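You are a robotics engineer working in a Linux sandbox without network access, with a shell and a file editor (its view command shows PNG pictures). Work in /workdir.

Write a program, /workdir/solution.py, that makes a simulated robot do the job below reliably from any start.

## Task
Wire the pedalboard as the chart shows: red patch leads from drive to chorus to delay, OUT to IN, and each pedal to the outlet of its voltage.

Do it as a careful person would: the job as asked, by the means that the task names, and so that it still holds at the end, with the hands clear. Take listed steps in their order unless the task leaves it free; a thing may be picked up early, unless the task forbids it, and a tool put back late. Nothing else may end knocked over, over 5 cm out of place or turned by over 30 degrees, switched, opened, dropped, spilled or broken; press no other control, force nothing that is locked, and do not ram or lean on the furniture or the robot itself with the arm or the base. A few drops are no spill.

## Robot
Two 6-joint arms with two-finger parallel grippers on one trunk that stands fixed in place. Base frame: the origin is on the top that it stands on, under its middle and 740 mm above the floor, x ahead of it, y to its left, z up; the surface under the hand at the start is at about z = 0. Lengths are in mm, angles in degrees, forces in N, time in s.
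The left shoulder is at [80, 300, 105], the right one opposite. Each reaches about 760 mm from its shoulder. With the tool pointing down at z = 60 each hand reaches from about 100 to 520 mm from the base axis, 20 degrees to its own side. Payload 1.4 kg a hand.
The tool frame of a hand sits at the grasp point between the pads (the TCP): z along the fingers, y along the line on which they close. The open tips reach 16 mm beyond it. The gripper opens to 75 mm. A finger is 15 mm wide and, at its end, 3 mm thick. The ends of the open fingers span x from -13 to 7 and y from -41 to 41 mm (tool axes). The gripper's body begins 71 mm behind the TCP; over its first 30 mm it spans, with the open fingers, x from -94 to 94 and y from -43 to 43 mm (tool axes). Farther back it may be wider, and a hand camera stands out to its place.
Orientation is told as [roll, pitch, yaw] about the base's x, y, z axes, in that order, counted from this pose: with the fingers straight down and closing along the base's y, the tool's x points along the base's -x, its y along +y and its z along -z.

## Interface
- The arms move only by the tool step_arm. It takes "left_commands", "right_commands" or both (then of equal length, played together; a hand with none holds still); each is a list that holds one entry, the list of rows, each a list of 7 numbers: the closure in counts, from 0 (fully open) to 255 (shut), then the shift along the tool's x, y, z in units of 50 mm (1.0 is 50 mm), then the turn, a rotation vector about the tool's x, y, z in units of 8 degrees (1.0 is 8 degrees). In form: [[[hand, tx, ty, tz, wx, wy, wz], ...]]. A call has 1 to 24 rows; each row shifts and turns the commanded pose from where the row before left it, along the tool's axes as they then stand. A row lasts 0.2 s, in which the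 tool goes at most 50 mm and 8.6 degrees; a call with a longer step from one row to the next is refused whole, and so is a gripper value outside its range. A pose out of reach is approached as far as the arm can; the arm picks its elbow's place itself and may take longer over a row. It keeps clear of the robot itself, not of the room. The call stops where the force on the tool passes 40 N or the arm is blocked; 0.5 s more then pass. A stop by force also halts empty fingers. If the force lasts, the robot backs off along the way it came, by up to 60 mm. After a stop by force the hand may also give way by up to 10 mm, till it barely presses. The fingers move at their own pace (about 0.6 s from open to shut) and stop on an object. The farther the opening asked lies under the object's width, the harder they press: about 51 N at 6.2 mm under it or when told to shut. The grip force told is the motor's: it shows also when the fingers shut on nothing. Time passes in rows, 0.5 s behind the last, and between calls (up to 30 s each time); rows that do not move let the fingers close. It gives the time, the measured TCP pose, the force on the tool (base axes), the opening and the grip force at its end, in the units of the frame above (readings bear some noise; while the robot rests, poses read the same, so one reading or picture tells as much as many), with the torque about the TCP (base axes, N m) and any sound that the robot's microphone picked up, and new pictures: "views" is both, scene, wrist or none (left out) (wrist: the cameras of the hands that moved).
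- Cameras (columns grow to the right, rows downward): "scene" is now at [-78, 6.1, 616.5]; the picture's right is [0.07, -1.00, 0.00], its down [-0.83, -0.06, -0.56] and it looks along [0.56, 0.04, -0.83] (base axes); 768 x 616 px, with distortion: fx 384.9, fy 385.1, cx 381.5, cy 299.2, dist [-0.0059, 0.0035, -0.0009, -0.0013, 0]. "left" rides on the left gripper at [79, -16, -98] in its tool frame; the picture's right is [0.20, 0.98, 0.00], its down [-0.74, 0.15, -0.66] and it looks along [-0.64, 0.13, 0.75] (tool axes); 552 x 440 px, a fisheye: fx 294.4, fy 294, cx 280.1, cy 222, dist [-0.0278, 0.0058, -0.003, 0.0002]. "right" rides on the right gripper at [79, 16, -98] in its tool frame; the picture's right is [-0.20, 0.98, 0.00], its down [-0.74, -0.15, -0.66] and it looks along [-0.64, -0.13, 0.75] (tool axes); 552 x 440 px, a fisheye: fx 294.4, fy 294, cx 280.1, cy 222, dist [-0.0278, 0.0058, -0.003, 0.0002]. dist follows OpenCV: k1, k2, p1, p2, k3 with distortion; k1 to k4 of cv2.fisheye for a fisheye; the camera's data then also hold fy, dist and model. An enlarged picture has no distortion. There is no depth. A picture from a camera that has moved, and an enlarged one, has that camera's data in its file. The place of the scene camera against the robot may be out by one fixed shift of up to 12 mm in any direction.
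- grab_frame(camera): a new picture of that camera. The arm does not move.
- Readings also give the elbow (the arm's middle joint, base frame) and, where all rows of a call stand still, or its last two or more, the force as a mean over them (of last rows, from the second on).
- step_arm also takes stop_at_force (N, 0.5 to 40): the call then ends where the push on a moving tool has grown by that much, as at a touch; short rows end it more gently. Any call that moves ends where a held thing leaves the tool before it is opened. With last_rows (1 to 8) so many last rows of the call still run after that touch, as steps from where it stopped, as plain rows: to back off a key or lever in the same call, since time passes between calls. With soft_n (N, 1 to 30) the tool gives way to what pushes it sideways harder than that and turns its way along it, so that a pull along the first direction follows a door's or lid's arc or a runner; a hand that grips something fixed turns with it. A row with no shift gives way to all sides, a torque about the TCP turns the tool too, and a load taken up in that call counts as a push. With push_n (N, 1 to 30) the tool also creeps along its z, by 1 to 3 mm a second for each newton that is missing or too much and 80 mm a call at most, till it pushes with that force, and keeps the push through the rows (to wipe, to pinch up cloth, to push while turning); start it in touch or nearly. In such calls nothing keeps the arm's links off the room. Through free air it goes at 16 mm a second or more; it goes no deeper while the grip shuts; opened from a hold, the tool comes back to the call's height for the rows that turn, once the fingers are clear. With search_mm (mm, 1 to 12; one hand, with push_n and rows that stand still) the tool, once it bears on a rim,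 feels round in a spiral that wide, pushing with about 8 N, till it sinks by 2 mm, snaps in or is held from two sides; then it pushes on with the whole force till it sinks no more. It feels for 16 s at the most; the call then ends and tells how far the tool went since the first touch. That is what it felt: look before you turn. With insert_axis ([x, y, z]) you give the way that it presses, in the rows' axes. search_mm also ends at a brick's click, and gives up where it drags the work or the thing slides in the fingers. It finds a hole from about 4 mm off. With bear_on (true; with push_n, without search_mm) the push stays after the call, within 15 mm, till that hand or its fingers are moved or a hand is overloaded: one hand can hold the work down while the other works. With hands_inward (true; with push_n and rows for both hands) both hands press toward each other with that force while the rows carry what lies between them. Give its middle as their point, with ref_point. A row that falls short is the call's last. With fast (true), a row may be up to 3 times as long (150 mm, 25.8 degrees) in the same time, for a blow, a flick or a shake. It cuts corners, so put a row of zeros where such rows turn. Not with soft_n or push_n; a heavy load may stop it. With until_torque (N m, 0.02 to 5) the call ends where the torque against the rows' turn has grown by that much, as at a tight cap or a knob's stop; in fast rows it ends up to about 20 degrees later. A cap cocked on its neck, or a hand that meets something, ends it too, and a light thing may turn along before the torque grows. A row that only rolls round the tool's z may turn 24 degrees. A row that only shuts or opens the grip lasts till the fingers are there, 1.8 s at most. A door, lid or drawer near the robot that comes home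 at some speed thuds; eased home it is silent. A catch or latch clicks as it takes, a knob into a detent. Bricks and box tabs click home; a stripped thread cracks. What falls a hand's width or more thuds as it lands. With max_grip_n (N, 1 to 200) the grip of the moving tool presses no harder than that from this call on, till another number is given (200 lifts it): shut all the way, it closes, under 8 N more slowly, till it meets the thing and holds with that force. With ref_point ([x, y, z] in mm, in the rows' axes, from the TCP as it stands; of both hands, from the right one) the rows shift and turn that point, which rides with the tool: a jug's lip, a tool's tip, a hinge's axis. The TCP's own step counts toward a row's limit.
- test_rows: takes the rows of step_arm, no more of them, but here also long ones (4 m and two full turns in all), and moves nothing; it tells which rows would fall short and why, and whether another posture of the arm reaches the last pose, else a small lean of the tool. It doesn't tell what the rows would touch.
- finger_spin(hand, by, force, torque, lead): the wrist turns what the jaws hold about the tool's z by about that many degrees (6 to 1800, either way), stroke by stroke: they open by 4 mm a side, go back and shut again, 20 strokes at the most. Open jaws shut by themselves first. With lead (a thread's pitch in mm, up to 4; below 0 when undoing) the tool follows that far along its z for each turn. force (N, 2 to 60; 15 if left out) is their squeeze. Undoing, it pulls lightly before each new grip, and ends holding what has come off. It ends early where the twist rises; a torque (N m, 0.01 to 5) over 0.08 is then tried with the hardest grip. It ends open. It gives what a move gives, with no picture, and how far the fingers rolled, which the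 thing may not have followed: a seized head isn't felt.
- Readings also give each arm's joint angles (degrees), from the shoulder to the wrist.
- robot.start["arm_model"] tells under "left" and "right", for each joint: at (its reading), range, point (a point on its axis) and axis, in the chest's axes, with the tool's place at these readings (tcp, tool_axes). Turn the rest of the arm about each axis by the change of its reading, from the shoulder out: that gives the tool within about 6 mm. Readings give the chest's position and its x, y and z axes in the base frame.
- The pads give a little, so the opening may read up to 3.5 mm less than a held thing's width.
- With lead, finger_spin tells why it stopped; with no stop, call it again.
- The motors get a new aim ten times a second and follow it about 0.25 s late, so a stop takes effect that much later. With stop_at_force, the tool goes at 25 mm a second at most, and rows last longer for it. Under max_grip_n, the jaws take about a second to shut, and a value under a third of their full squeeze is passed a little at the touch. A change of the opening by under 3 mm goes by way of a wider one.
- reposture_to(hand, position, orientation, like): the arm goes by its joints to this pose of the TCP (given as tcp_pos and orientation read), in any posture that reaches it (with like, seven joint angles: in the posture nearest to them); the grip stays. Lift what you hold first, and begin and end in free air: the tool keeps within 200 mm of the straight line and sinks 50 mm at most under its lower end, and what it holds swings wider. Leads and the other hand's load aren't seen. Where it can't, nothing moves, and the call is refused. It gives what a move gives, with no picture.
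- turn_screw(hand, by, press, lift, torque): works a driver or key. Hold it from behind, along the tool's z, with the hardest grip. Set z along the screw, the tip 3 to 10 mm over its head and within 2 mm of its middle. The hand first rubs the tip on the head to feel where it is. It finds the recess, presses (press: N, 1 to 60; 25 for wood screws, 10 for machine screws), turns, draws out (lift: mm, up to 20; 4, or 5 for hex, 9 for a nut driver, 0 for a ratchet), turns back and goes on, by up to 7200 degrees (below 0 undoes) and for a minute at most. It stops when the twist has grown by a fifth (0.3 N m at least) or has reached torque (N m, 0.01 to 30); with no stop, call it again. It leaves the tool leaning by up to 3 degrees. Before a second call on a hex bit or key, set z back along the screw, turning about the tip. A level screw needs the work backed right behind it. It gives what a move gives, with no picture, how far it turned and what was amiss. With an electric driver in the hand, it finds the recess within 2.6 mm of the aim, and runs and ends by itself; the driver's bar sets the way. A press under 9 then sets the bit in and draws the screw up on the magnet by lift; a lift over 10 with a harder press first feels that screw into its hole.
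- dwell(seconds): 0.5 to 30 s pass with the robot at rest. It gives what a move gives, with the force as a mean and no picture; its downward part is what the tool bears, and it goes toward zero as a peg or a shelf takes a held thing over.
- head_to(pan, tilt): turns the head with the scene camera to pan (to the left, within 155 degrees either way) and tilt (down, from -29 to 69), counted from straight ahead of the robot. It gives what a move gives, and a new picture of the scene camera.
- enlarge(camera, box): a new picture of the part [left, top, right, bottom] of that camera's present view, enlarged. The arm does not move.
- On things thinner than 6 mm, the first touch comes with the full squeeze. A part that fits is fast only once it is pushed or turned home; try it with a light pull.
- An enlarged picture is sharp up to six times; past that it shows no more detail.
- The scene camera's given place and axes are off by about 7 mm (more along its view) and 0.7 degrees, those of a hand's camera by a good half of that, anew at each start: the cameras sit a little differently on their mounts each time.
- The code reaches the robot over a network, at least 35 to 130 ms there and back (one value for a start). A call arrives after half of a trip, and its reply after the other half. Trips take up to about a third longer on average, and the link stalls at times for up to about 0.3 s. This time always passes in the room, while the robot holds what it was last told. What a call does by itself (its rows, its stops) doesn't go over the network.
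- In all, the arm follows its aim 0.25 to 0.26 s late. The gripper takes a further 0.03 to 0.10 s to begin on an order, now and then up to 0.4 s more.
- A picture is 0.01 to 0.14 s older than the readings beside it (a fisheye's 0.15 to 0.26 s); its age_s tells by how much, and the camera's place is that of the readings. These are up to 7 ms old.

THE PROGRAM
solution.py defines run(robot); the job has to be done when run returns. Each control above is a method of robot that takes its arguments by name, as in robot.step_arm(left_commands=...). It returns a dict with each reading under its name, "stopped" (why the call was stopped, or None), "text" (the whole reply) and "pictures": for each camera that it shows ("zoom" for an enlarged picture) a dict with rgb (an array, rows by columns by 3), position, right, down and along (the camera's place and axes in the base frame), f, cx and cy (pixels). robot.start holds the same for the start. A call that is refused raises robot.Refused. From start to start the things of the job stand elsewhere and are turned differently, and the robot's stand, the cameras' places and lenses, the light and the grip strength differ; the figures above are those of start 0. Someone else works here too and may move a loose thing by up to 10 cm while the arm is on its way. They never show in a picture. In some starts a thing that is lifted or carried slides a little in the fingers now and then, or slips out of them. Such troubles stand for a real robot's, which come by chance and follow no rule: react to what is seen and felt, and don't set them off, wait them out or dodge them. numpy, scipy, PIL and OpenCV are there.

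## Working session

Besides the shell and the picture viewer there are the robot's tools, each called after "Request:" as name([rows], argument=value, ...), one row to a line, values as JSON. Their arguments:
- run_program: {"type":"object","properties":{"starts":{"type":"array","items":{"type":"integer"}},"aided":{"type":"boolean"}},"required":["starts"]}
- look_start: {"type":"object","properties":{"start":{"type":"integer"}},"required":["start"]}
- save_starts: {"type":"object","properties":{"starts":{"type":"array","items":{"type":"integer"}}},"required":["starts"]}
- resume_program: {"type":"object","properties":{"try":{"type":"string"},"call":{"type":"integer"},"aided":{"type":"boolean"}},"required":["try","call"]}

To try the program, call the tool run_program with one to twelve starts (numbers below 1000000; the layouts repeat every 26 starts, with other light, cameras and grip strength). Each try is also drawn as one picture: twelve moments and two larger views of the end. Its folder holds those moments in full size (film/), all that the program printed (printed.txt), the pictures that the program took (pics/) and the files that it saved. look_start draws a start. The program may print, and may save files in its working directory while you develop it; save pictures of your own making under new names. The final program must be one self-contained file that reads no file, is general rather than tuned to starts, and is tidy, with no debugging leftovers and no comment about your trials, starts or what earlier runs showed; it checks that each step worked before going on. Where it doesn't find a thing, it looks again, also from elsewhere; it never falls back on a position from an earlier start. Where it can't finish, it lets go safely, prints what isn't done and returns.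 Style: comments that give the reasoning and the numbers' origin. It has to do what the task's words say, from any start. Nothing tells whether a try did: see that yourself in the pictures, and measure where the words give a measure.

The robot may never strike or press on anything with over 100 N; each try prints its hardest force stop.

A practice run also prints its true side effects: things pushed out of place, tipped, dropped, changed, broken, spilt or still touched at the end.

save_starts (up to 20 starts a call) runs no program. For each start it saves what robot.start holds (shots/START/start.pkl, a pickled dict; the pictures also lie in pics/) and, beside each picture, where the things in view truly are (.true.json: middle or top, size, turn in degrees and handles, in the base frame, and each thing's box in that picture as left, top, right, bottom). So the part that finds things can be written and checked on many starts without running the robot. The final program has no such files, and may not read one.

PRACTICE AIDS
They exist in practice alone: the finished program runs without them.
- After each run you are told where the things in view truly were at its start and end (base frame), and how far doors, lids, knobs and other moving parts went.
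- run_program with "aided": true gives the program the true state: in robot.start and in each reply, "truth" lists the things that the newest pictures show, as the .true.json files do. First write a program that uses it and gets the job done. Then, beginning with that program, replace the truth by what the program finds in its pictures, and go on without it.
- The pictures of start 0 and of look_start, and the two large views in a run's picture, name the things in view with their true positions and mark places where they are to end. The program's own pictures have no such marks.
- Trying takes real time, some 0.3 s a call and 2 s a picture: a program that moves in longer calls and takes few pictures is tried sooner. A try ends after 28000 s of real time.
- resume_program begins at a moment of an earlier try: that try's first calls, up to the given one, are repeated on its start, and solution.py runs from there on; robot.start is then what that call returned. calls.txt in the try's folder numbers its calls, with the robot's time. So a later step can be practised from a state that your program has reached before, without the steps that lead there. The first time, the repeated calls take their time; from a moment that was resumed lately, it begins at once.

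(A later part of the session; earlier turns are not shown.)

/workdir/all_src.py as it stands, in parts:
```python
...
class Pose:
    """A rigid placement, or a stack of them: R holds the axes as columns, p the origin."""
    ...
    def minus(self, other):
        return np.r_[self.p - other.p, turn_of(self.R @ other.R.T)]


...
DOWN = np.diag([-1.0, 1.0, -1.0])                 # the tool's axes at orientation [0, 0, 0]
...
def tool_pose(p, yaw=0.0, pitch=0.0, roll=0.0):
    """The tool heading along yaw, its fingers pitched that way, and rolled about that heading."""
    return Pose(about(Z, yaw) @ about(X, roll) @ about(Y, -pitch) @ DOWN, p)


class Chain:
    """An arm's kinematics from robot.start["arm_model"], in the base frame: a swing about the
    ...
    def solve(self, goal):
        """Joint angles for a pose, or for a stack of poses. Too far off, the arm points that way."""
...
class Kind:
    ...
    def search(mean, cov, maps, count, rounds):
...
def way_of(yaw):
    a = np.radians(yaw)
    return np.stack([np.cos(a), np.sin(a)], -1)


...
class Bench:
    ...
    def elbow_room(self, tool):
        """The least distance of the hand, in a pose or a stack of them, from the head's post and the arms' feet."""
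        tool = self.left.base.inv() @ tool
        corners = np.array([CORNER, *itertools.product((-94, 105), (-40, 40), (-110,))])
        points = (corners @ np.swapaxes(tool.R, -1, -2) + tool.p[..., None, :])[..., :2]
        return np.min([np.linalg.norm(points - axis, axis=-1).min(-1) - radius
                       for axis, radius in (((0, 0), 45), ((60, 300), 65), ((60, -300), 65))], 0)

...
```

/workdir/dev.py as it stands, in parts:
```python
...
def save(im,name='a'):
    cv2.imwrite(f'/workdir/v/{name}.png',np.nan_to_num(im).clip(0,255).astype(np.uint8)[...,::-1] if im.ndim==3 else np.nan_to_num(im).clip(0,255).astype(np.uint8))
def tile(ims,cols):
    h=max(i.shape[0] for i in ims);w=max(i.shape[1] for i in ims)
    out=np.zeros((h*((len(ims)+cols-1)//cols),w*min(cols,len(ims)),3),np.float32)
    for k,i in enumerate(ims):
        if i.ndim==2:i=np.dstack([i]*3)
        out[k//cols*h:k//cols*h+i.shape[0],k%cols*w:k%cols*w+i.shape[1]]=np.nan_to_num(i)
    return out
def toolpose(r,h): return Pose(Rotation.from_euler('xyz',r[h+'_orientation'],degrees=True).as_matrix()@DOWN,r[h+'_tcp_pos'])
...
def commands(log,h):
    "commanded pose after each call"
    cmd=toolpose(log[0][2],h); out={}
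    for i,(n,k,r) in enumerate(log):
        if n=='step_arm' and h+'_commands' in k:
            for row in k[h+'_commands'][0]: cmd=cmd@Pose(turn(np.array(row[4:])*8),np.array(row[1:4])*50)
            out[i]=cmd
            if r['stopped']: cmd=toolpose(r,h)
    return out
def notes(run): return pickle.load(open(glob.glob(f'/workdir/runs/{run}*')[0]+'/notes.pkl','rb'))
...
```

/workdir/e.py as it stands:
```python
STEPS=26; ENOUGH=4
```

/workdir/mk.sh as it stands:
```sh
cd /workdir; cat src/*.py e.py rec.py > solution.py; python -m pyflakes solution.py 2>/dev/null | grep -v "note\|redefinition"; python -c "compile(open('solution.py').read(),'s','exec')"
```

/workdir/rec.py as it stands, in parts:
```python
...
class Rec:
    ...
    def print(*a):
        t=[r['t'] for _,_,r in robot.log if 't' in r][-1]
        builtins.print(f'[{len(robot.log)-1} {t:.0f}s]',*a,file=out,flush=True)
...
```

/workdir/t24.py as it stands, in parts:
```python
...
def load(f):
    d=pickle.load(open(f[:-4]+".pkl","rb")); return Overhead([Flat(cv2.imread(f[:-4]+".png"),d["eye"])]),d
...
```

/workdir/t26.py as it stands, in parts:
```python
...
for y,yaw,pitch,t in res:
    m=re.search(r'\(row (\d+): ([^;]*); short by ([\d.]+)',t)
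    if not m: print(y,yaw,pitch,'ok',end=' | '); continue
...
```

```bash
cd /workdir; sh mk.sh; cat > t30.py <<'E'
from dev import *
import re,collections
D=[x for f in glob.glob('runs/018_*/coll.pkl') for x in pickle.load(open(f,'rb'))]
print(len(D)); c=collections.Counter(re.sub(r'[-\d.]+','N',x[4])[:110] for x in D)
for k,v in c.most_common(8): print(v,k)
ok=[];bad=[]
for p,yaw,pitch,safe,t in D:
    m=re.search(r'fall short: row ([\d, ]+) \(',t)
    if not m: ok.append((*p,yaw,pitch))
    elif m.group(1)=='4' and 'body' in t: bad.append((*p,yaw,pitch,float(re.search(r'short by ([\d.]+)',t).group(1))))
ok=np.array(ok);bad=np.array(bad);print(len(ok),len(bad)); np.savez('coll.npz',ok=ok,bad=bad)
ims=[]
for z in (15,40,80,130):
    im=np.full((560,1320,3),255,np.uint8)
    for arr,col in ((ok,(0,150,0)),(bad,(255,0,0))):
        for r in arr[arr[:,2]==z]:
            a=np.array([(530-r[1])*2,(320-r[0])*2]); w=way_of(r[3]); b=a+12*np.array([-w[1],-w[0]])
            cv2.circle(im,tuple(a.astype(int)),2,col,-1); cv2.line(im,tuple(a.astype(int)),tuple(b.astype(int)),col,1)
    cv2.circle(im,(460,480),8,(0,0,255),2); ims.append(im)
save(tile([ims[0],ims[2]],1))
E
python t30.py
```

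```text
3000
1179 every row is in reach
536 left hand would fall short: row N (row N: the arm would meet the robot's body; short by N mm and N degrees; no
498 left hand would fall short: row N, N (row N: joint N at its end (N is at the shoulder); short by N mm and N de
472 left hand would fall short: row N, N, N (row N: joint N at its end (N is at the shoulder); short by N mm and N
263 left hand would fall short: row N (row N: joint N at its end (N is at the shoulder); short by N mm and N degre
24 left hand would fall short: row N, N, N, N (row N: joint N at its end (N is at the shoulder); short by N mm an
16 left hand would fall short: row N, N (row N: the arm would meet the robot's body; short by N mm and N degrees;
12 left hand would fall short: row N (row N: the arm would meet the robot's body; short by N mm and N degrees; an
1179 548
```

View /workdir/v/a.png

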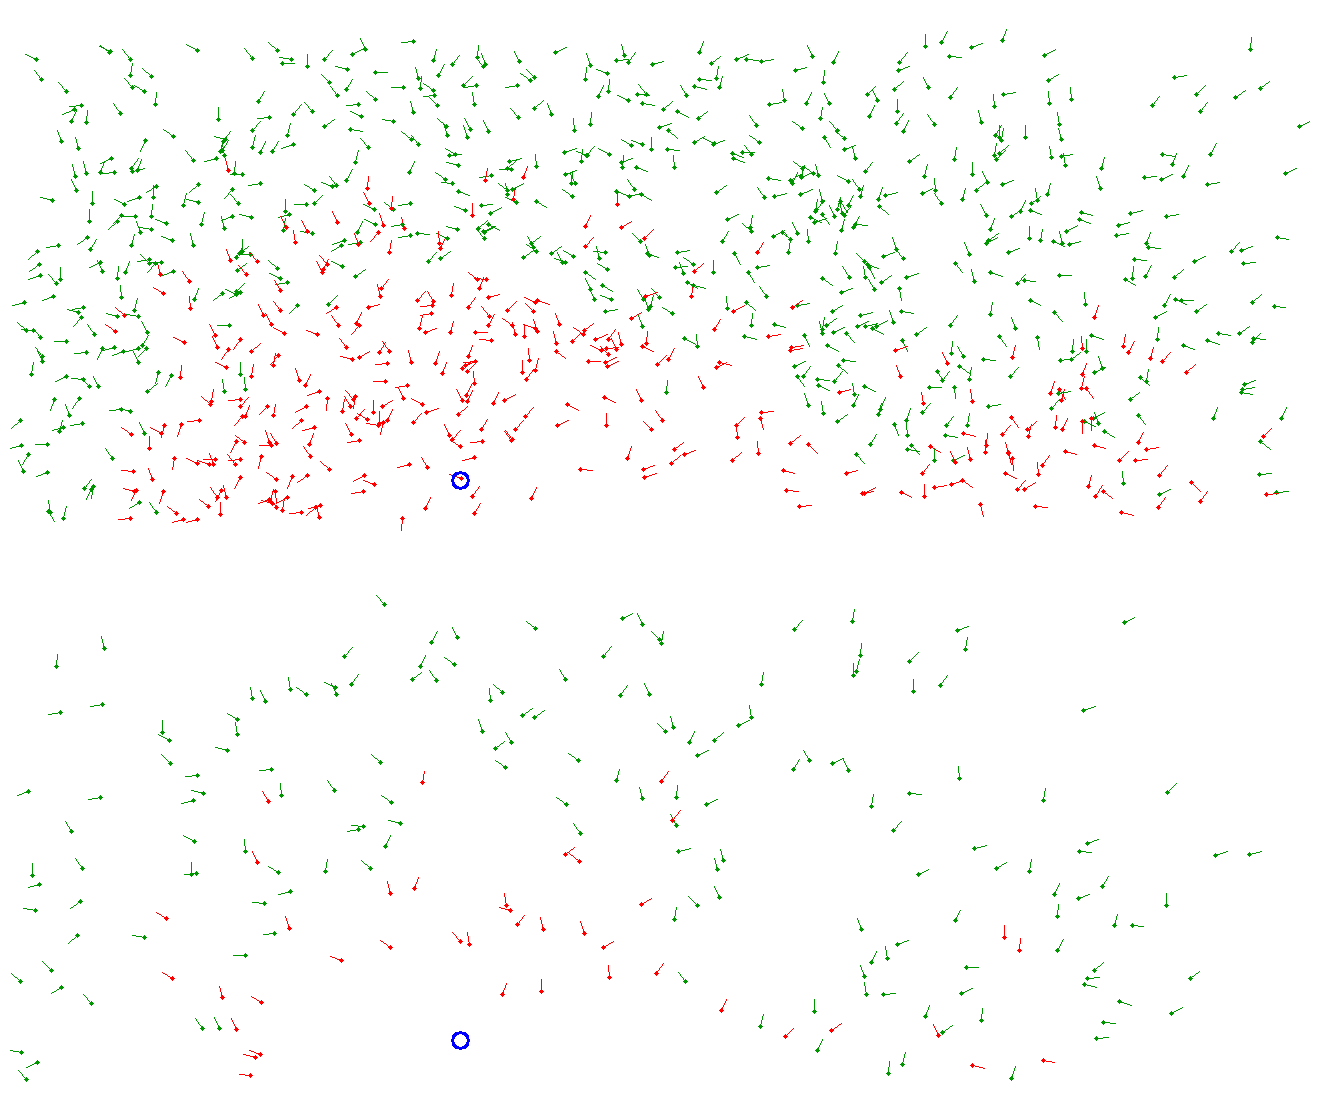

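```bash
cd /workdir && cat > t30.py <<'E'
from dev import *
import re,collections
D=[x for f in glob.glob('runs/018_*/coll.pkl') for x in pickle.load(open(f,'rb'))]
st=pickle.load(open(glob.glob('shots/*/start.pkl')[0],'rb')); ch=Chain(st,'left'); print(ch.limits.T)
rows=[]
for p,yaw,pitch,safe,t in D:
    m=re.search(r'fall short: row ([\d, ]+) \(',t)
    r=[int(v) for v in m.group(1).split(',')] if m else []
    rows.append((*p,yaw,pitch,4 in r,len(r),'body' in t))
R=np.array(rows,float); np.save('coll.npy',R)
print(collections.Counter(map(tuple,R[:,5:].astype(int).tolist())))
print(np.histogram(R[:,3],12,(-180,180))[0], np.histogram(R[R[:,6]==0,3],12,(-180,180))[0])
for x in D[:8]: print(x[0],round(x[1]),x[2],ch.solve(tool_pose(*x[:3])),x[4][:200])
E
python t30.py
```

```text
[[-148.    -88.     23.74  -88.      2.   -118.  ]
 [ 173.    118.    175.     88.    178.    118.  ]]
Counter({(0, 0, 0): 1179, (1, 1, 1): 548, (0, 2, 0): 458, (0, 3, 0): 433, (0, 1, 0): 263, (1, 2, 0): 40, (1, 3, 0): 39, (1, 4, 0): 24, (1, 2, 1): 16})
[ 99 183 290 349 378 436 429 333 179 165  94  65] [ 11  36  92 141 150 206 193 147  85  79  29  10]
[194.53 -57.44  80.  ] 0 20 [ 71.59  21.56  88.05  63.74 108.9   70.19] left hand would fall short: row 1, 2, 3 (row 1: joint 4 at its end (1 is at the shoulder); short by 38.0 mm and 2.0 degrees; another posture of the arm reaches the last pose)
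[ 175.11 -113.51   15.  ] 35 20 [ 76.38  41.69  71.76  74.12 108.57 112.64] left hand would fall short: row 1, 2, 3 (row 1: joint 4 at its end (1 is at the shoulder); short by 48.0 mm and 4.0 degrees; another posture of the arm reaches the last pose)
[108.03  16.83 130.  ] -124 5 [ 84.15   6.94  95.39  73.82  86.8  -39.72] left hand would fall short: row 1, 2, 3 (row 1: joint 4 at its end (1 is at the shoulder); short by 50.0 mm and 16.0 degrees; another posture of the arm reaches the last pose)
[289.01 510.6   80.  ] 34 20 [-43.08   0.69 114.04  45.5   86.88  -8.6 ] left hand would fall short: row 1, 2 (row 1: joint 4 at its end (1 is at the shoulder); short by 19.0 mm and 2.0 degrees; another posture of the arm reaches the last pose)
[178.46 -20.71  40.  ] -159 30 [ 62.21  19.33 101.54  62.78  60.2  -97.32] left hand would fall short: row 1, 2, 3 (row 1: joint 4 at its end (1 is at the shoulder); short by 32.0 mm and 16.0 degrees; another posture of the arm reaches the last pose)
[146.71 -31.64  15.  ] -10 20 [ 77.76  16.31 110.5   45.28 108.43  66.26] left hand would fall short: row 4 (row 4: the arm would meet the robot's body; short by 13.0 mm and 0.0 degrees; no clear posture reaches the last pose from here; it does with the tool turned by [-8.0
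[144.9  -26.78 130.  ] -72 20 [75.61  5.33 97.74 56.96 91.2   3.3 ] left hand would fall short: row 1, 2 (row 1: joint 4 at its end (1 is at the shoulder); short by 29.0 mm and 5.0 degrees; another posture of the arm reaches the last pose)
[153.94 -67.85 130.  ] -87 20 [ 75.2   14.82  86.48  59.1   85.93 -11.28] left hand would fall short: row 1, 2, 3 (row 1: joint 4 at its end (1 is at the shoulder); short by 60.0 mm and 12.0 degrees; another posture of the arm reaches the last pose)
```

```bash
cd /workdir && cat > t31.py <<'E'
from dev import *
from scipy.optimize import minimize
R=np.load('coll.npy'); R=R[(R[:,5]==0)|(R[:,6]==1)|(R[:,7]==1)]
T=tool_pose(R[:,:3],R[:,3],R[:,4]); y=R[:,5]>0
def margin(w,T):
    P=np.array([[w[0],0,w[1]],[w[2],0,w[3]],[w[4],0,w[5]],[w[15],0,w[16]]])
    pts=(P@np.swapaxes(T.R,-1,-2)+T.p[:,None])
    r=np.array([0,w[6],w[7],w[17]])
    a=np.linalg.norm(pts[...,:2]-[w[8],0],axis=-1)-w[9]-r
    top=np.maximum(pts[...,2]-w[12],0)
    b=np.sqrt(np.linalg.norm(pts[...,:2]-[w[10],300],axis=-1)**2+top**2)-w[11]-r
    c=np.hypot(np.maximum(pts[...,0]-w[13],0),np.maximum(pts[...,2]-w[14],0))-r-30
    return np.stack([a.min(1),b.min(1),c.min(1)],1)
def loss(w):
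    m=margin(w,T).min(1); return np.mean(np.logaddexp(0,np.where(y,m,-m)/4))
w=np.array([0,0,-70,-100,70,-100,20,20,0,70,80,90,150,30,40,0,-180,20.])
rng=np.random.default_rng(0); best=loss(w); cov=np.eye(len(w))*15**2; mean=w
for it in range(90):
    S=rng.multivariate_normal(mean,cov,200); L=np.array([loss(s) for s in S]); o=np.argsort(L)[:30]
    d=S[o]-mean; cov=.7*cov+.3*(d.T@d/30); mean=S[o].mean(0)
print(mean.round(),loss(mean)); M=margin(mean,T); m=M.min(1)
print('which',np.bincount(M.argmin(1)[y]))
for th in (-10,-5,0,5,10,15,20): print(th,'collides but passed',(y&(m>th)).sum(),'clear but refused',(~y&(m<=th)).sum())
b=Bench.__new__(Bench); b.left=type('A',(),{'base':Pose()}); m=b.elbow_room(T)
for th in (-10,0,10,20,30): print('old',th,(y&(m>th)).sum(),(~y&(m<=th)).sum())
for p in ([183,100,15],[170,90,15],[170,90,80]):
    t=tool_pose(np.array([p]*3,float),np.array([-51.]*3),np.array([20.,20,20])); print(p,margin(mean,t)[0])
E
python t31.py; python - <<'E'
from dev import *
log=loadlog('017_start78')
for i in (110,111,112,131,148): print(i,log[i][0],log[i][2].get('left_tcp_pos'),log[i][2].get('left_orientation'),log[i][2].get('left_joint angles'))
E
```

```text
[-129.   32.  -29.  -80.   88.  -97.  377.  321.   -6. -288.   33. -221.   78.   39. -306. -331. -603.  -76.] 0.10695393785720814
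which [ 56 454  54]
-10 collides but passed 159 clear but refused 6
-5 collides but passed 124 clear but refused 16
0 collides but passed 81 clear but refused 50
5 collides but passed 37 clear but refused 125
10 collides but passed 18 clear but refused 229
15 collides but passed 5 clear but refused 351
20 collides but passed 0 clear but refused 483
old -10 290 181
old 0 218 271
old 10 154 404
old 20 115 552
old 30 71 670
[183, 100, 15] [124.67  34.99  24.18]
[170, 90, 15] [108.53  36.75  20.02]
[170, 90, 80] [108.53  50.61  82.3 ]
110 step_arm [184.9, 106.6, 45.7] [0.5, -20.5, -52.5] [57.9, -16.2, 0.0, 136.7, 39.2, 92.3, 5.0]
111 step_arm [176.3, 178.0, 43.8] [0.9, -20.2, -31.7] [48.9, -31.7, 0.0, 145.6, 46.9, 96.8, 16.3]
112 reposture_to [175.3, 178.8, 43.7] [0.9, -19.9, -31.4] [48.9, -31.7, 0.0, 145.7, 47.2, 96.8, 16.6]
131 step_arm [151.8, 157.1, 28.5] [0.9, -3.4, -56.0] [57.8, -12.0, 0.0, 137.3, 51.4, 91.0, 1.8]
148 step_arm [172.3, 149.7, 45.4] [0.6, -20.1, -44.5] [54.6, -26.8, 0.0, 142.9, 44.1, 94.1, 9.6]
```

```bash
cd /workdir && cat > t31.py <<'E'
from dev import *
R=np.load('coll.npy'); R=R[(R[:,5]==0)|(R[:,6]==1)|(R[:,7]==1)]
T=tool_pose(R[:,:3],R[:,3],R[:,4]); y=R[:,5]>0
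def margin(w,T):
    P=np.array([[w[0],s*w[1],w[2]] for s in (-1,1)]+[[w[3],s*w[4],w[5]] for s in (-1,1)]+[[w[6],s*w[7],w[8]] for s in (-1,1)])
    pts=(P@np.swapaxes(T.R,-1,-2)+T.p[:,None])
    a=np.linalg.norm(pts[...,:2]-[w[9],0],axis=-1)-w[10]
    def cyl(x,r,h):
        u=np.linalg.norm(pts[...,:2]-[x,300],axis=-1)-r; v=pts[...,2]-h
        return np.where((u>0)&(v>0),np.hypot(u,v),np.maximum(u,v))
    b=cyl(*w[11:14]); c=np.maximum(pts[...,0]-w[14],pts[...,2]-w[15])
    return np.stack([a.min(1),b.min(1),c.min(1)],1)
w0=np.array([0,20,10, -94,30,-85, 94,30,-100, 0,60, 80,70,150, 70,40.])
def loss(w):
    m=margin(w,T).min(1); return np.mean(np.logaddexp(0,np.where(y,m,-m)/3))+2e-6*((w-w0)**2).sum()
rng=np.random.default_rng(0); cov=np.eye(len(w0))*15**2; mean=w0
for it in range(110):
    S=rng.multivariate_normal(mean,cov,200); L=np.array([loss(s) for s in S]); o=np.argsort(L)[:30]
    d=S[o]-mean; cov=.7*cov+.3*(d.T@d/30); mean=S[o].mean(0)
print(mean.round(),loss(mean)); M=margin(mean,T); m=M.min(1)
print('which',np.bincount(M.argmin(1)[y]))
for th in (-10,-5,0,5,10,15,20): print(th,'collides but passed',(y&(m>th)).sum(),'clear but refused',(~y&(m<=th)).sum())
print(np.c_[R[:,:5],M][y&(m>8)].round())
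for p,yaw,pi in (([176.3,178,43.8],-31.7,20),([151.8,157.1,28.5],-56,3.4),([172.3,149.7,45.4],-44.5,20)):
    t=tool_pose(np.array([p]*3,float),np.array([yaw]*3),np.array([pi]*3)); print(p,margin(mean,t)[0])
E
python t31.py
```

```text
[  1.  46. -35. -85.  37. -97.  80.  -0. -93.  -1.  40.  41.  96. 142. 104.  44.] 0.14860832334879892
which [ 69 443  52]
-10 collides but passed 178 clear but refused 9
-5 collides but passed 136 clear but refused 25
0 collides but passed 95 clear but refused 50
5 collides but passed 34 clear but refused 170
10 collides but passed 17 clear but refused 271
15 collides but passed 8 clear but refused 356
20 collides but passed 4 clear but refused 435
[[  60.  130.   40.  -40.   20.   62.   23.   28.]
 [ 206.  189.   40.  -56.   20.  197.   11.   56.]
 [ 235.  416.   15.   12.   30.  370.   26.   17.]
 [ 161.  -17.   15.  -19.   20.   23.  188.   30.]
 [  95.  447.   40.  127.   20.  356.   16.   28.]
 [ 183.  325.  130.   11.   30.  271.   29.  116.]
 [ 183.  450.   15.   15.   30.  385.   28.   11.]
 [ 141.   24.   15.  -14.   20.   23.  153.   13.]
 [ 138.  188.   40. -114.    5.  112.   10.   30.]
 [ 166.  435.   15.    4.   30.  376.   31.   11.]
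 [ 145.  416.   15.  142.    5.  355.   15.   16.]
 [ 206.  219.   15.  -60.   20.  216.   16.   48.]
 [ 150.  410.   15.  147.    5.  351.   16.   24.]
 [ 185.  368.   15.  -27.   30.  327.   17.   11.]
 [ 134.  182.   40.   38.   20.   85.   10.   28.]
 [ 166.  251.  130.  -34.   30.  216.   26.  116.]
 [  69.   -1.   40.  -28.   20.   11.  161.   28.]
 [  88.    4.   40. -102.   20.   13.  107.   28.]]
[176.3, 178, 43.8] [163.12 -16.59  36.82]
[151.8, 157.1, 28.5] [134.71  -0.08  19.07]
[172.3, 149.7, 45.4] [141.9   -2.67  33.69]
```

```bash
cd /workdir && python - <<'E'
s=open('t31.py').read()
s=s.replace("return np.where((u>0)&(v>0),np.hypot(u,v),np.maximum(u,v))","return u").replace("c=np.maximum(pts[...,0]-w[14],pts[...,2]-w[15])","c=pts[:,:2,0]-w[14]")
open('t31.py','w').write(s)
E
python t31.py | grep -v '^ *\[\[\? *[0-9-]*\. '; grep -v "sight\|tip\|fit\|test" runs/017_start81/out.txt | cut -c1-220 | sed -n 4,62p
```

```text
which [ 90 461  13]
-10 collides but passed 198 clear but refused 43
-5 collides but passed 139 clear but refused 70
0 collides but passed 105 clear but refused 107
5 collides but passed 75 clear but refused 151
10 collides but passed 53 clear but refused 204
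15 collides but passed 31 clear but refused 277
20 collides but passed 14 clear but refused 355
[176.3, 178, 43.8] [143.9   -6.06 118.89]
[151.8, 157.1, 28.5] [118.55  18.73  85.6 ]
[172.3, 149.7, 45.4] [123.45   6.28 106.2 ]
[32 32s] STEP plug 6 [-67.1  -9. ] 90 right cost 0.9 ('supply', 1) ('pitch', 20, '')
[35 39s]    down [ 0.9 -0.1  2.1  0.2 -0.4 -0.2] [ 0.7 -1.2  2.1]
[37 41s]    gap 9.4
[43 50s]    before [-4.8  0.7  0. ]
[44 51s]    entered [ 3.8  0.4 -0.1]
[45 53s]    pushed 10 [14.2  0.2  0.4] [-17.7  -2.2  -2.2] snap None
[53 60s] look base [-392.8   -6.9] 0.4 [0.98, 0.98, 0.85, 0.83, 1.0, 1.0, None, 0.9, 0.99, 0.99]
[54 60s] STEP tow 7 [-27.2  -9.9] 88 right cost 6.1 ([-61.0, -236.0], 80) ([-41.0, -202.0], [-100.0, -424.0])
[56 68s]    cable at (np.float64(0.7033353725691472), array([1.2, 0. , 0. ]))
[58 70s]    cable 0.0 [ 0.2 -2.  -0.2 -0.1  0.1 -0.2] [1.1 1.  3.6]
[58 70s] SETBACK the right hand holds 0.0 mm instead of 3.4
[65 76s] look base [-392.8   -6.9] 0.4 [0.98, 0.98, 0.84, 0.83, 1.0, 1.0, None, 0.89, 0.99, 0.98]
[66 76s] STEP tow 7 [-27.3 -10.2] 86 right cost 11.9 ([-81.0, -137.0], 55) ([-43.0, -212.0], [-199.0, -302.0])
[68 85s]    cable at (np.float64(0.9810081743676801), array([2.4, 0.4, 0. ]))
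[70 87s]    cable 0.0 [ 0.5 -0.4 -0.5 -0.  -0.1  0. ] [1.2 1.2 3.9]
[70 87s] SETBACK the right hand holds 0.0 mm instead of 3.4
[77 94s] look base [-392.8   -6.9] 0.4 [0.99, 0.98, 0.85, 0.83, 1.0, 1.0, None, 0.87, 1.0, 0.98]
[78 94s] STEP tow 7 [-27.1 -10.1] 84 right cost 13.9 ([-34.0, -38.0], 86) ([-97.0, -271.0], [-97.0, -301.0])
[80 99s]    cable at (np.float64(0.9918203719001848), array([-1.2, -2.1, -0. ]))
[82 102s]    cable 0.0 [ 0.5 -0.1 -0.8  0.3 -0.1  0. ] [-1.3 -0.2  3.6]
[82 102s] SETBACK the right hand holds 0.0 mm instead of 3.4
[89 106s] look base [-392.8   -6.9] 0.4 [0.98, 0.99, 0.84, 0.84, 1.0, 1.0, None, 0.85, 0.99, 0.98]
[90 106s] STEP tow 7 [-27.  -10.2] 84 right cost 10.3 ([-86.0, -121.0], 48) ([-40.0, -142.0], [-175.0, -220.0])
[92 114s]    cable at (np.float64(0.9762852771469385), array([ 2. , -0.1, -0. ]))
[94 117s]    cable 1.8 [ 1.3 -0.3 -0.4  0.3 -0.4 -0.1] [-3.3 -0.6  3.1]
[95 120s] SETBACK the right arm fell short
[102 126s] look base [-392.8   -6.9] 0.4 [0.99, 0.98, 0.89, 0.83, 1.0, 1.0, None, 0.94, 0.99, 0.98]
[105 126s] STEP plug 7 [-55.4 -81.3] 63 right cost 0.0 ('delay', 1) ('pitch', 20, '')
[106 134s] SETBACK the right arm fell short
[113 139s] look base [-392.8   -6.9] 0.4 [0.98, 0.98, 0.82, 0.82, 1.0, 1.0, None, 0.94, 0.99, 0.98]
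[116 139s] STEP carry 7 [-55.6 -81.4] 63 left cost 5.1 ([-70.0, -80.0], 60) ('pitch', -8, 'rev')
[120 151s]    down [-1.9  5.1  0.7  1.4  0.3  0.2] [ 4.5 -6.2  6.5]
[122 153s]    gap 9.5
[131 163s] look base [-392.8   -6.9] 0.4 [0.98, 0.98, 0.84, 0.83, 1.0, 1.0, None, 0.97, 0.99, 0.98]
[134 163s] STEP plug 7 [-72.9 -75.1] 61 right cost 1.5 ('delay', 1) ('pitch', 20, '')
[137 172s]    down [ 2.7  9.5  0.3  1.6 -1.4  0.6] [-0.2 -0.7 16. ]
[139 175s]    gap 9.1
[154 193s] look base [-392.8   -6.9] 0.4 [0.99, 0.99, 0.84, 0.83, 1.0, 1.0, None, 0.97, 0.99, 0.97]
[157 193s] STEP plug 7 [-79.2 -87.1] 60 right cost 3.2 ('delay', 1) ('pitch', 20, '')
[160 203s] SETBACK the right arm was stopped (stopped in row 5 (right hand): the force on the tool passed its limit at 40 N (the readings are from after the stop); the commanded pose is now the measured one)
[167 208s] look base [-392.8   -6.9] 0.4 [0.98, 0.98, 0.88, 0.82, 1.0, 1.0, None, 0.97, 0.99, 0.97]
[170 208s] STEP plug 7 [-79.3 -87.4] 59 right cost 8.7 ('delay', 1) ('pitch', 20, '')
[173 218s]    down [ 1.3  0.2  2.2 -0.1 -0.4  0. ] [ 0.2 -0.4  3.3]
[175 221s]    gap 9.2
[181 228s]    before [-3.9 -0.4  2.5]
[182 229s]    before [-3.1  0.5  1.9]
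[183 231s]    entered [1.9 0.9 2.4]
[184 234s]    rubbed [4.6 1.  3.2]
[185 236s]    pushed 10 [11.2  1.   2.9] [-19.7  -5.   -1.1] snap None
[193 242s] look base [-392.9   -6.9] 0.4 [0.98, 0.98, 0.83, 0.81, 1.0, 1.0, None, None, 0.97, 0.9]
[196 242s] STEP plug 0 [-172.4   85. ] -61 left cost 3.2 ('delay', 0) ('pitch', 20, '')
[199 251s]    down [-10.9   5.5  -0.    1.2   1.8  -0.2] [-1.   1.4 10. ]
[201 253s]    gap 12.6
[207 261s]    before [-12.1   2.8  -5.6]
[208 262s]    before [-12.6   2.4  -1.5]
[209 264s]    before [-11.7  -1.1  -0.8]
[210 266s]    entered [ 0.5  1.6 -8.5]
[211 269s]    rubbed [ 2.2  2.7 -7.3]
[215 272s]    before [-10.4   2.1  -6.3]
```

```bash
cd /workdir && cat > t32.py <<'E'
from dev import *
run=sys.argv[1]; log=loadlog(run); lo,hi=int(sys.argv[2]),int(sys.argv[3])
st=log[0][2]
for h in ('left','right'):
    ch=Chain(st,h); C=commands(log,h)
    for i,c in C.items():
        if lo<=i<=hi:
            r=log[i][2]; t=toolpose(r,h); rows=log[i][1][h+'_commands'][0]
            if np.abs(rows[-1][1:]).max()==0: print(i,h[0],len(rows),t.p.round(),'cmd-read',c.minus(t).round(1),'dq',(ch.solve(c)-ch.solve(t)).round(1),'F',r[h+'_force'],r[h+'_finger_gap'],(r['stopped'] or '')[:20])
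E
python t32.py 017_start81 88 212 | cut -c1-200; grep -h " cable [0-9]" runs/01[57]*/out.txt | awk '{print $4}' | sort -n | tr '\n' ' '
```

```text
117 l 24 [335. -83.  37.] cmd-read [-0.7 -4.8 10.3 -1.8 -0.7 -0.7] dq [ 0.2 -1.4  0.2 -0.6 -0.4 -0.4] F [5.9, -8.5, 0.3] 20.9 
118 l 1 [335. -83.  38.] cmd-read [-0.9 -4.2  9.6 -1.6 -0.6 -0.7] dq [ 0.2 -1.3  0.1 -0.4 -0.5 -0.4] F [6.8, -8.6, 1.0] 20.9 
120 l 5 [332. -80.  24.] cmd-read [-0.1 -3.8 -9.9 -0.4 -0.3  0.2] dq [ 0.3  0.6  1.1 -2.2  0.1  0.4] F [4.5, -6.2, 6.5] 20.8 
121 l 2 [335. -82.  24.] cmd-read [-2.9 -1.4 -9.8  0.4  0.4  0.1] dq [ 0.3  0.8  0.8 -1.1 -0.1  0.5] F [2.5, -2.9, 3.0] 9.5 
124 l 5 [318. -78.  24.] cmd-read [  1.1  -5.9 -12.7  -1.   -0.2  -0.8] dq [ 0.1  0.8  1.5 -3.2 -0.5 -0.7] F [3.7, -5.3, 7.7] 9.5 
125 l 2 [315. -77.  23.] cmd-read [  3.5  -7.  -12.4  -1.3  -0.7  -0.7] dq [ 0.   0.8  1.5 -3.7 -0.2 -0.7] F [0.6, -0.9, 5.8] 18.3 
197 l 16 [208.  94.  44.] cmd-read [ 7.2 -3.4 -2.1  0.1 -0.9 -0.6] dq [-0.4  1.4 -0.5 -1.3  0.3 -1.2] F [1.2, 1.4, 2.9] 23.7 
199 l 5 [207.  96.  23.] cmd-read [ 8.7 -4.7 -6.3 -0.8 -1.3 -0.7] dq [-0.7  1.6  0.5 -3.4  0.  -1.5] F [-1.0, 1.4, 10.0] 23.4 
200 l 2 [210.  96.  23.] cmd-read [ 5.8 -4.8 -6.4 -0.9 -0.4 -0.6] dq [-0.7  1.6  0.5 -3.  -0.7 -1.1] F [0.7, -0.4, 9.5] 12.6 
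202 l 18 [304. -19.  62.] cmd-read [10.6 -3.4  2.3  0.3 -0.8 -0.2] dq [-0.6  1.6 -2.7  0.5  0.6 -1.1] F [-4.6, 5.2, -1.6] 12.6 
204 l 3 [312. -19.  53.] cmd-read [ 8.9 -1.  -3.8  0.5 -0.6 -0.1] dq [-0.6  1.5 -1.2 -0.5  0.6 -1. ] F [-1.1, -0.6, 3.4] 12.6 
207 l 4 [318. -20.  53.] cmd-read [11.3 -2.9  3.   0.1 -0.7 -0.2] dq [-0.8  1.5 -2.8  0.6  0.4 -1.1] F [-4.3, 5.2, -2.0] 12.6 
208 l 5 [318. -20.  57.] cmd-read [12.6 -4.5  3.  -0.1 -0.8 -0.1] dq [-0.8  1.8 -3.3  0.6  0.4 -1. ] F [-5.5, 4.4, -2.0] 12.6 
209 l 5 [318. -24.  58.] cmd-read [12.  -3.4  3.2  0.1 -0.8  0. ] dq [-0.8  1.7 -3.2  0.8  0.5 -0.9] F [-4.2, 6.0, -0.7] 12.6 
210 l 6 [331. -21.  50.] cmd-read [16.8  0.4 -0.9  0.2 -2.   0.7] dq [-1.1  1.3 -1.4 -1.3  1.5 -0.9] F [-3.4, 1.0, 2.0] 12.6 
211 l 13 [332. -20.  51.] cmd-read [38.  -7.3 29.5 -3.4 -7.7  2. ] dq [-1.8 -1.  -3.5 -3.3  3.7 -1. ] F [-5.9, 0.9, -3.5] 12.6 
212 l 5 [306. -23.  47.] cmd-read [ 6.4 -0.5 13.5 -1.1 -1.2  0.5] dq [-0.6 -1.1 -1.3  0.7  0.3 -0.2] F [3.9, -6.1, 0.1] 12.6 
91 r 21 [ 357. -134.   43.] cmd-read [-1.7  3.1 -6.6  0.   0.7  1.2] dq [ 0.4  0.9  0.3 -0.6 -0.4 -0.7] F [0.9, 0.1, 1.7] 13.1 
93 r 5 [ 361. -134.   19.] cmd-read [-1.3 -1.2 -7.8 -0.3  1.2  0.4] dq [-0.2  1.3  0.1 -0.1 -0.4 -0.6] F [-1.0, 0.0, 2.1] 13.1 
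94 r 2 [ 361. -134.   18.] cmd-read [-1.4 -1.2 -7.3 -0.2  1.1  0.4] dq [-0.2  1.1  0.2 -0.2 -0.4 -0.6] F [-3.3, -0.6, 3.1] 1.8 
95 r 14 [ 282. -188.   32.] cmd-read [-57.2 -25.5 -13.6  -5.2  13.4  -2.1] dq [-0.1  1.1  2.7 10.4 -2.   2.3] F [7.1, 2.9, 3.5] 1.8 
96 r 2 [ 228. -213.   20.] cmd-read [-3.8 -0.4 -2.1 -0.1  1.1 -0.6] dq [-0.   0.5  0.2  0.3 -0.4  0.6] F [-1.1, -0.7, 0.7] 10.9 
106 r 19 [ 280. -123.   19.] cmd-read [ -0.1   7.6 -19.3   1.3  -0.5   0.9] dq [ 0.8  1.8  2.4 -5.3 -0.8 -0.1] F [4.2, -2.3, 13.8] 20.7 
107 r 2 [ 280. -123.   19.] cmd-read [ -0.1   7.6 -19.3   1.3  -0.5   0.9] dq [ 0.8  1.8  2.4 -5.3 -0.8 -0.1] F [3.5, -1.5, 13.7] 20.7 
135 r 19 [322. -74.  24.] cmd-read [-4.6  1.6 -5.3 -0.   0.6  1.1] dq [ 0.5  0.4  0.8 -0.6 -0.5 -0.5] F [0.6, -0.7, 1.9] 20.7 
137 r 5 [324. -70.  15.] cmd-read [ -4.8   1.5 -22.3  -0.2   0.9   1.5] dq [ 0.4  2.4  2.4 -3.8 -0.8 -0.9] F [-0.2, -0.7, 16.0] 20.6 
138 r 2 [325. -69.  15.] cmd-read [ -5.7   0.7 -22.3  -0.4   1.2   1.3] dq [ 0.4  2.4  2.3 -3.5 -0.7 -0.7] F [-0.9, -1.0, 14.9] 9.2 
140 r 12 [335. -40.  68.] cmd-read [ 0.8  2.7 -1.4 -0.6  0.  -0.4] dq [ 0.4  1.  -1.1  0.6  0.6  0.7] F [-3.3, -4.5, -1.3] 9.1 
142 r 3 [344. -40.  35.] cmd-read [ 1.9  0.7 -5.6  0.1  0.4  0.2] dq [-0.3  0.9  0.  -0.8 -0.5 -0.4] F [-0.7, 0.1, 0.8] 9.1 
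145 r 5 [320. -83.  15.] cmd-read [  3.3   1.3 -19.5   0.4   0.1   0.4] dq [-0.4  2.5  1.8 -4.4 -0.6 -0.7] F [-1.6, -0.5, 14.1] 9.1 
146 r 2 [318. -82.  16.] cmd-read [  5.7   0.1 -20.4   0.2  -0.4   0.3] dq [-0.5  2.6  1.8 -4.7 -0.1 -0.8] F [-0.9, -0.6, 0.2] 18.3 
148 r 2 [318. -78. 105.] cmd-read [-1.6  4.3  8.6  1.3 -0.2  0.1] dq [ 0.3 -0.7 -1.   0.7 -0.8  0.5] F [1.2, -0.3, -3.3] 18.3 
158 r 19 [313. -91.  25.] cmd-read [-2.5  3.8 -5.9  0.3  0.7  1.3] dq [ 0.4  1.   0.3 -0.8 -0.9 -0.7] F [0.4, 0.0, 2.7] 20.5 
160 r 5 [316. -89.  15.] cmd-read [ -4.3   4.1 -21.7   0.    0.7   1.5] dq [ 0.8  2.6  2.2 -4.2 -0.7 -0.6] F [-0.3, -0.5, 2.0] 20.5 stopped in row 5 (ri
161 r 2 [316. -89.  15.] cmd-read [-0.1  0.1  0.   0.   0.   0. ] dq [ 0. -0.  0. -0.  0.  0.] F [-0.3, -0.8, 1.2] 20.5 
171 r 19 [312. -97.  45.] cmd-read [-0.2  0.9 -6.1 -0.   0.5  0.7] dq [-0.   0.9  0.3 -0.7 -0.5 -0.7] F [0.6, 0.9, 2.5] 20.5 
173 r 5 [314. -94.  17.] cmd-read [-1.6  0.6 -6.4  0.1  0.6  0.7] dq [-0.   0.8  0.6 -0.9 -0.6 -0.6] F [0.2, -0.4, 3.3] 20.5 
174 r 2 [314. -94.  16.] cmd-read [-1.5  0.5 -5.7 -0.   0.8  0.5] dq [-0.   0.9  0.3 -0.5 -0.6 -0.4] F [0.5, -0.6, 3.0] 9.2 
176 r 12 [335. -48.  85.] cmd-read [ 2.2  1.8 -0.8 -0.8 -0.2 -0.9] dq [ 0.3  1.1 -1.3  0.9  0.9  1. ] F [-3.2, -4.9, -2.5] 9.2 
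178 r 3 [344. -49.  49.] cmd-read [ 1.6  0.3 -3.  -0.   0.5  0.2] dq [-0.3  0.8 -0.5 -0.  -0.4 -0.4] F [-1.8, 0.4, 1.2] 9.2 
181 r 5 [361. -48.  52.] cmd-read [ 3.4 -0.  -1.2 -0.1  0.7  0.2] dq [-0.5  1.1 -1.4  0.7 -0.5 -0.6] F [-6.1, -4.0, -1.9] 9.2 
182 r 5 [362. -48.  52.] cmd-read [ 2.6 -0.3 -3.2 -0.4  0.7  0.1] dq [-0.4  1.2 -1.1  0.6 -0.3 -0.5] F [-5.5, -3.8, -1.4] 9.2 
183 r 5 [367. -47.  53.] cmd-read [18.3  1.   0.2  0.4 -2.4 -0.7] dq [-1.   1.3 -1.7 -1.8  1.2 -0.6] F [-8.3, -3.7, -1.2] 9.2 
184 r 13 [370. -47.  53.] cmd-read [36.5  6.4 19.7  2.3 -8.8 -2.8] dq [-0.9 -0.9 -1.9 -5.3  4.2  0.8] F [-9.2, -5.0, -4.2] 9.2 
185 r 7 [376. -47.  53.] cmd-read [ 69.6   6.2  18.1   3.4 -14.   -4.1] dq [ -2.6   0.9  -2.8 -11.3   6.1  -0.6] F [-19.7, -4.9, -1.1] 9.2 
186 r 4 [373. -47.  53.] cmd-read [ 3.1 -0.5  4.2  0.4 -1.7 -0.8] dq [ 0.  -1.1  0.8 -1.1  1.   0.7] F [5.9, 3.1, 1.2] 9.2 
187 r 2 [373. -47.  53.] cmd-read [ 3.1 -0.4  4.4  0.4 -1.8 -0.8] dq [ 0.1 -1.2  0.8 -1.2  1.1  0.7] F [-0.3, -0.2, -0.4] 18.3 
0.0 0.0 0.0 0.0 0.0 0.0 0.0 0.0 0.0 0.0 0.1 0.1 0.2 0.4 0.7 0.8 0.9 1.0 1.0 1.0 1.1 1.1 1.1 1.2 1.3 1.3 1.3 1.3 1.3 1.3 1.3 1.4 1.4 1.4 1.5 1.5 1.5 1.5 1.6 1.6 1.7 1.7 1.8 1.8 1.8 1.8 1.9 2.0 2.0 2.0 2.2 2.2 2.2 2.3 2.3 2.4 2.4 2.5 2.5 2.6 2.6 2.7 2.8 2.8 2.8 2.9 3.0 3.0 3.0 3.0 3.0 3.0 3.0 3.1 3.1 3.1 3.1 3.2 3.2 3.3 3.3 3.4 3.5 3.6 3.7 3.7 3.7 3.8 3.9 4.0 
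```

```bash
cd /workdir && python - <<'E'
s=open('dev.py').read()
s=s.replace("""            if r['stopped']: cmd=toolpose(r,h)
""","""        if n=='step_arm' and r['stopped']: cmd=toolpose(r,h)
        if n=='reposture_to' and k['hand']==h: cmd=Pose(Rotation.from_euler('xyz',k['orientation'],degrees=True).as_matrix()@DOWN,k['position'])
""")
open('dev.py','w').write(s)
from dev import *
log=loadlog('017_start81')
for i in (159,160,161,162,166): print(i,log[i][0],log[i][2].get('left_tcp_pos'),log[i][2].get('left_orientation'))
print(log[160][2]['text'][:600])
log=loadlog('017_start78')
for i in (111,112,113): print(i,log[i][0],log[i][2].get('left_tcp_pos'),log[i][2].get('left_orientation'),log[i][2].get('right_tcp_pos'), log[i][2]['text'][:200] if i==112 else '')
E
python t32.py 017_start81 190 209 | cut -c1-140;  python t32.py 017_start78 100 170 | cut -c1-140
```

```text
159 enlarge None None
160 step_arm [309.7, 339.8, 278.1] [0.1, -39.6, 9.0]
161 step_arm [309.7, 339.8, 278.1] [0.1, -39.6, 9.0]
162 step_arm [309.7, 339.8, 278.1] [0.1, -39.6, 9.0]
166 enlarge None None
t: 202.6
left_tcp_pos: [309.7, 339.8, 278.1]
left_orientation: [0.1, -39.6, 9.0]
left_force: [-1.3, -0.1, -0.5]
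left_torque: [0.01, 0.02, 0.0]
left_finger_gap: 18.8
left_finger_force: 0.0
left_joint angles: [-9.0, -21.3, 0.0, 91.2, 70.5, 90.0, 0.0]
left_elbow: [-14.3, 290.1, 351.2]
right_tcp_pos: [316.0, -88.7, 15.2]
right_orientation: [1.4, -19.3, 60.6]
right_force: [-0.3, -0.5, 2.0]
right_torque: [0.03, -0.08, -0.05]
right_finger_gap: 20.5
right_finger_force: 0.1
right_joint angles: [38.0, 11.0, 0.0, 117.9, 33.7, 81.4, -21.5]
right_elbow: [115.7, -256.5, 361.8]
right joints allow a turn abou
111 step_arm [176.3, 178.0, 43.8] [0.9, -20.2, -31.7] [314.6, -325.5, 260.2] 
112 reposture_to [175.3, 178.8, 43.7] [0.9, -19.9, -31.4] [314.6, -325.5, 260.3] t: 130.9
left_tcp_pos: [175.3, 178.8, 43.7]
left_orientation: [0.9, -19.9, -31.4]
left_force: [-1.4, 0.8, -0.8]
left_torque: [0.03, 0.02, 0.03]
left_finger_gap: 12.6
left_finger_force: 50.4
left_joint
113 step_arm [183.4, 102.9, 65.7] [0.9, -18.5, -58.5] [314.7, -325.6, 260.4] 
197 l 16 [208.  94.  44.] cmd-read [-2.5  0.1 -5.8  0.5  0.4 -0.9] dq [ 0.4  0.7  0.7 -0.8 -0.3 -0.5] F [1.2, 1.4, 2.9] 23.7 
199 l 5 [207.  96.  23.] cmd-read [ -1.7  -1.  -10.   -0.4   0.   -1. ] dq [ 0.2  0.9  1.9 -2.9 -0.5 -0.7] F [-1.0, 1.4, 10.0] 23.4 
200 l 2 [210.  96.  23.] cmd-read [ -4.6  -1.1 -10.1  -0.5   0.9  -1. ] dq [ 0.2  0.8  1.8 -2.5 -1.2 -0.3] F [0.7, -0.4, 9.5] 12.6 
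202 l 18 [304. -19.  62.] cmd-read [ 0.6 -0.7 -4.4  0.7  0.5 -0.6] dq [-0.   1.1 -0.6  0.2 -0.1 -0.6] F [-4.6, 5.2, -1.6] 12.6 
204 l 3 [312. -19.  53.] cmd-read [ -1.4   1.8 -10.6   0.9   0.7  -0.5] dq [-0.   1.   0.9 -0.9 -0.1 -0.5] F [-1.1, -0.6, 3.4] 12.6 
207 l 4 [318. -20.  53.] cmd-read [ 1.1 -0.2 -4.1  0.5  0.6 -0.6] dq [-0.2  1.  -0.6  0.2 -0.3 -0.7] F [-4.3, 5.2, -2.0] 12.6 
208 l 5 [318. -20.  57.] cmd-read [ 2.5 -1.8 -4.1  0.3  0.5 -0.4] dq [-0.2  1.3 -1.   0.2 -0.3 -0.6] F [-5.5, 4.4, -2.0] 12.6 
209 l 5 [318. -24.  58.] cmd-read [ 1.9 -0.8 -3.9  0.5  0.5 -0.4] dq [-0.2  1.2 -0.9  0.3 -0.2 -0.5] F [-4.2, 6.0, -0.7] 12.6 
106 l 15 [183. 113.  42.] cmd-read [ 0.1  2.9 -4.9  0.6 -0.4  0. ] dq [ 0.1  0.1  1.1 -0.9  0.7 -0.1] F [1.1, 0.4, 2.3] 23.4 
108 l 5 [180. 114.  18.] cmd-read [-0.8 -0.6 -6.7 -0.3  0.3 -0.8] dq [-0.1  0.7  1.2 -2.  -0.7 -0.7] F [0.1, 0.3, 8.2] 23.5 
109 l 2 [180. 112.  18.] cmd-read [-0.7  1.4 -6.6  0.1  0.2 -0.8] dq [-0.2  0.6  1.2 -1.6 -0.5 -0.9] F [-0.7, 1.6, 6.9] 12.6 
111 l 17 [176. 178.  44.] cmd-read [137.7   1.2  19.4   0.1  -0.9  32. ] dq [-21.   27.2 -22.7  -3.5   4.1  10.4] F [0.6, -3.7, 1.1] 12.6 
114 l 5 [182. 102.  19.] cmd-read [-2.4 -0.  -6.1  0.   0.4 -0.8] dq [ 0.2  0.6  1.  -1.4 -0.5 -0.4] F [0.6, 0.8, 2.8] 12.6 
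115 l 2 [183. 101.  18.] cmd-read [-3.5  0.5 -5.7  0.1  0.8 -0.8] dq [ 0.2  0.6  0.8 -0.9 -0.8 -0.4] F [1.4, 0.3, 5.1] 21.7 
117 l 2 [184. 103. 123.] cmd-read [ 1.4 -1.4  6.  -0.4 -0.9 -0.5] dq [ 0.3 -0.3 -1.   0.5  0.5 -0.4] F [-0.2, 1.2, -3.2] 21.7 
127 l 16 [160. 126.  41.] cmd-read [ 0.3  1.6 -4.5  0.9 -0.2  0.2] dq [ 0.2  0.7  0.5 -0.6  0.6  0.4] F [-0.4, 0.0, 2.0] 14.3 
129 l 5 [161. 129.  18.] cmd-read [-0.6 -0.6 -5.7 -0.2  0.4 -0.1] dq [-0.1  0.7  0.8 -1.5 -0.5 -0.2] F [-0.6, 0.0, 5.1] 14.3 
130 l 2 [161. 128.  18.] cmd-read [-0.4  0.1 -5.8 -0.   0.2 -0. ] dq [-0.1  0.7  0.9 -1.5 -0.2 -0.1] F [-1.4, -1.8, 4.8] 3.0 
131 l 6 [152. 157.  28.] cmd-read [ -0.8  -1.3 -11.7  -0.5   0.4  -0.7] dq [ 0.   1.2  2.  -3.3 -0.6 -0.7] F [0.2, -3.2, 1.2] 3.0 
133 l 2 [151. 158.  28.] cmd-read [ 0.5 -0.6  0.9 -0.1  0.   0.2] dq [-0.1 -0.  -0.2  0.1 -0.1  0.1] F [0.2, 2.3, -0.8] 12.2 
143 l 15 [174. 131.  42.] cmd-read [-0.   0.8 -4.4  0.6 -0.1  0.2] dq [ 0.3  0.7  0.6 -0.7  0.6  0.3] F [0.0, 0.2, 2.9] 24.0 
145 l 5 [173. 134.  18.] cmd-read [ 0.1 -2.  -5.6 -0.4  0.4 -0.2] dq [-0.2  1.   0.8 -1.9 -0.6 -0.2] F [-2.3, 0.5, 6.5] 23.9 
146 l 2 [173. 132.  18.] cmd-read [ 0.3 -0.2 -5.7  0.   0.2 -0. ] dq [-0.2  0.9  0.9 -1.6 -0.2 -0.1] F [-2.4, 0.5, 7.1] 12.4 
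148 l 21 [172. 150.  45.] cmd-read [141.5  29.   17.7   0.1  -1.   45. ] dq [-26.7  22.3 -20.1  -0.6   6.6  17.1] F [1.3, -3.8, 1.0] 12.4 
151 l 5 [168. 101.  18.] cmd-read [-2.5  0.1 -5.2  0.1  0.5 -0.9] dq [ 0.2  0.6  0.8 -1.1 -0.6 -0.6] F [0.6, 1.3, 2.3] 12.4 
152 l 2 [168. 100.  18.] cmd-read [-2.5  0.9 -5.   0.4  0.6 -0.9] dq [ 0.2  0.7  0.6 -0.7 -0.6 -0.6] F [0.8, 0.0, 6.0] 21.7 
154 l 2 [168. 100. 123.] cmd-read [-1.8 -1.4  6.2 -0.7  0.  -0.7] dq [ 0.3 -0.4 -1.1  0.9 -0.5 -0.3] F [0.2, 1.1, -2.9] 21.7 
164 l 15 [170. 101.  42.] cmd-read [-0.2  0.4 -4.3  0.6 -0.3  0.1] dq [ 0.4  0.7  0.5 -0.7  0.7  0.3] F [0.4, 0.2, 1.5] 23.5 
166 l 5 [168. 102.  18.] cmd-read [-1.3 -3.  -5.5 -0.5  0.2 -0.8] dq [ 0.3  0.8  0.8 -2.  -0.5 -0.4] F [0.4, 2.2, 7.5] 23.6 
167 l 2 [167. 100.  18.] cmd-read [-0.6 -0.5 -5.4  0.1  0.1 -0.5] dq [ 0.1  0.8  0.7 -1.4 -0.2 -0.4] F [0.9, 0.7, 6.0] 12.2 
169 l 18 [160. 194.  44.] cmd-read [153.9 -15.4  18.5   0.3  -0.3  25.6] dq [-22.6  33.9 -25.2  -8.3   1.3   2.8] F [0.2, -1.7, 0.9] 12.2 
```

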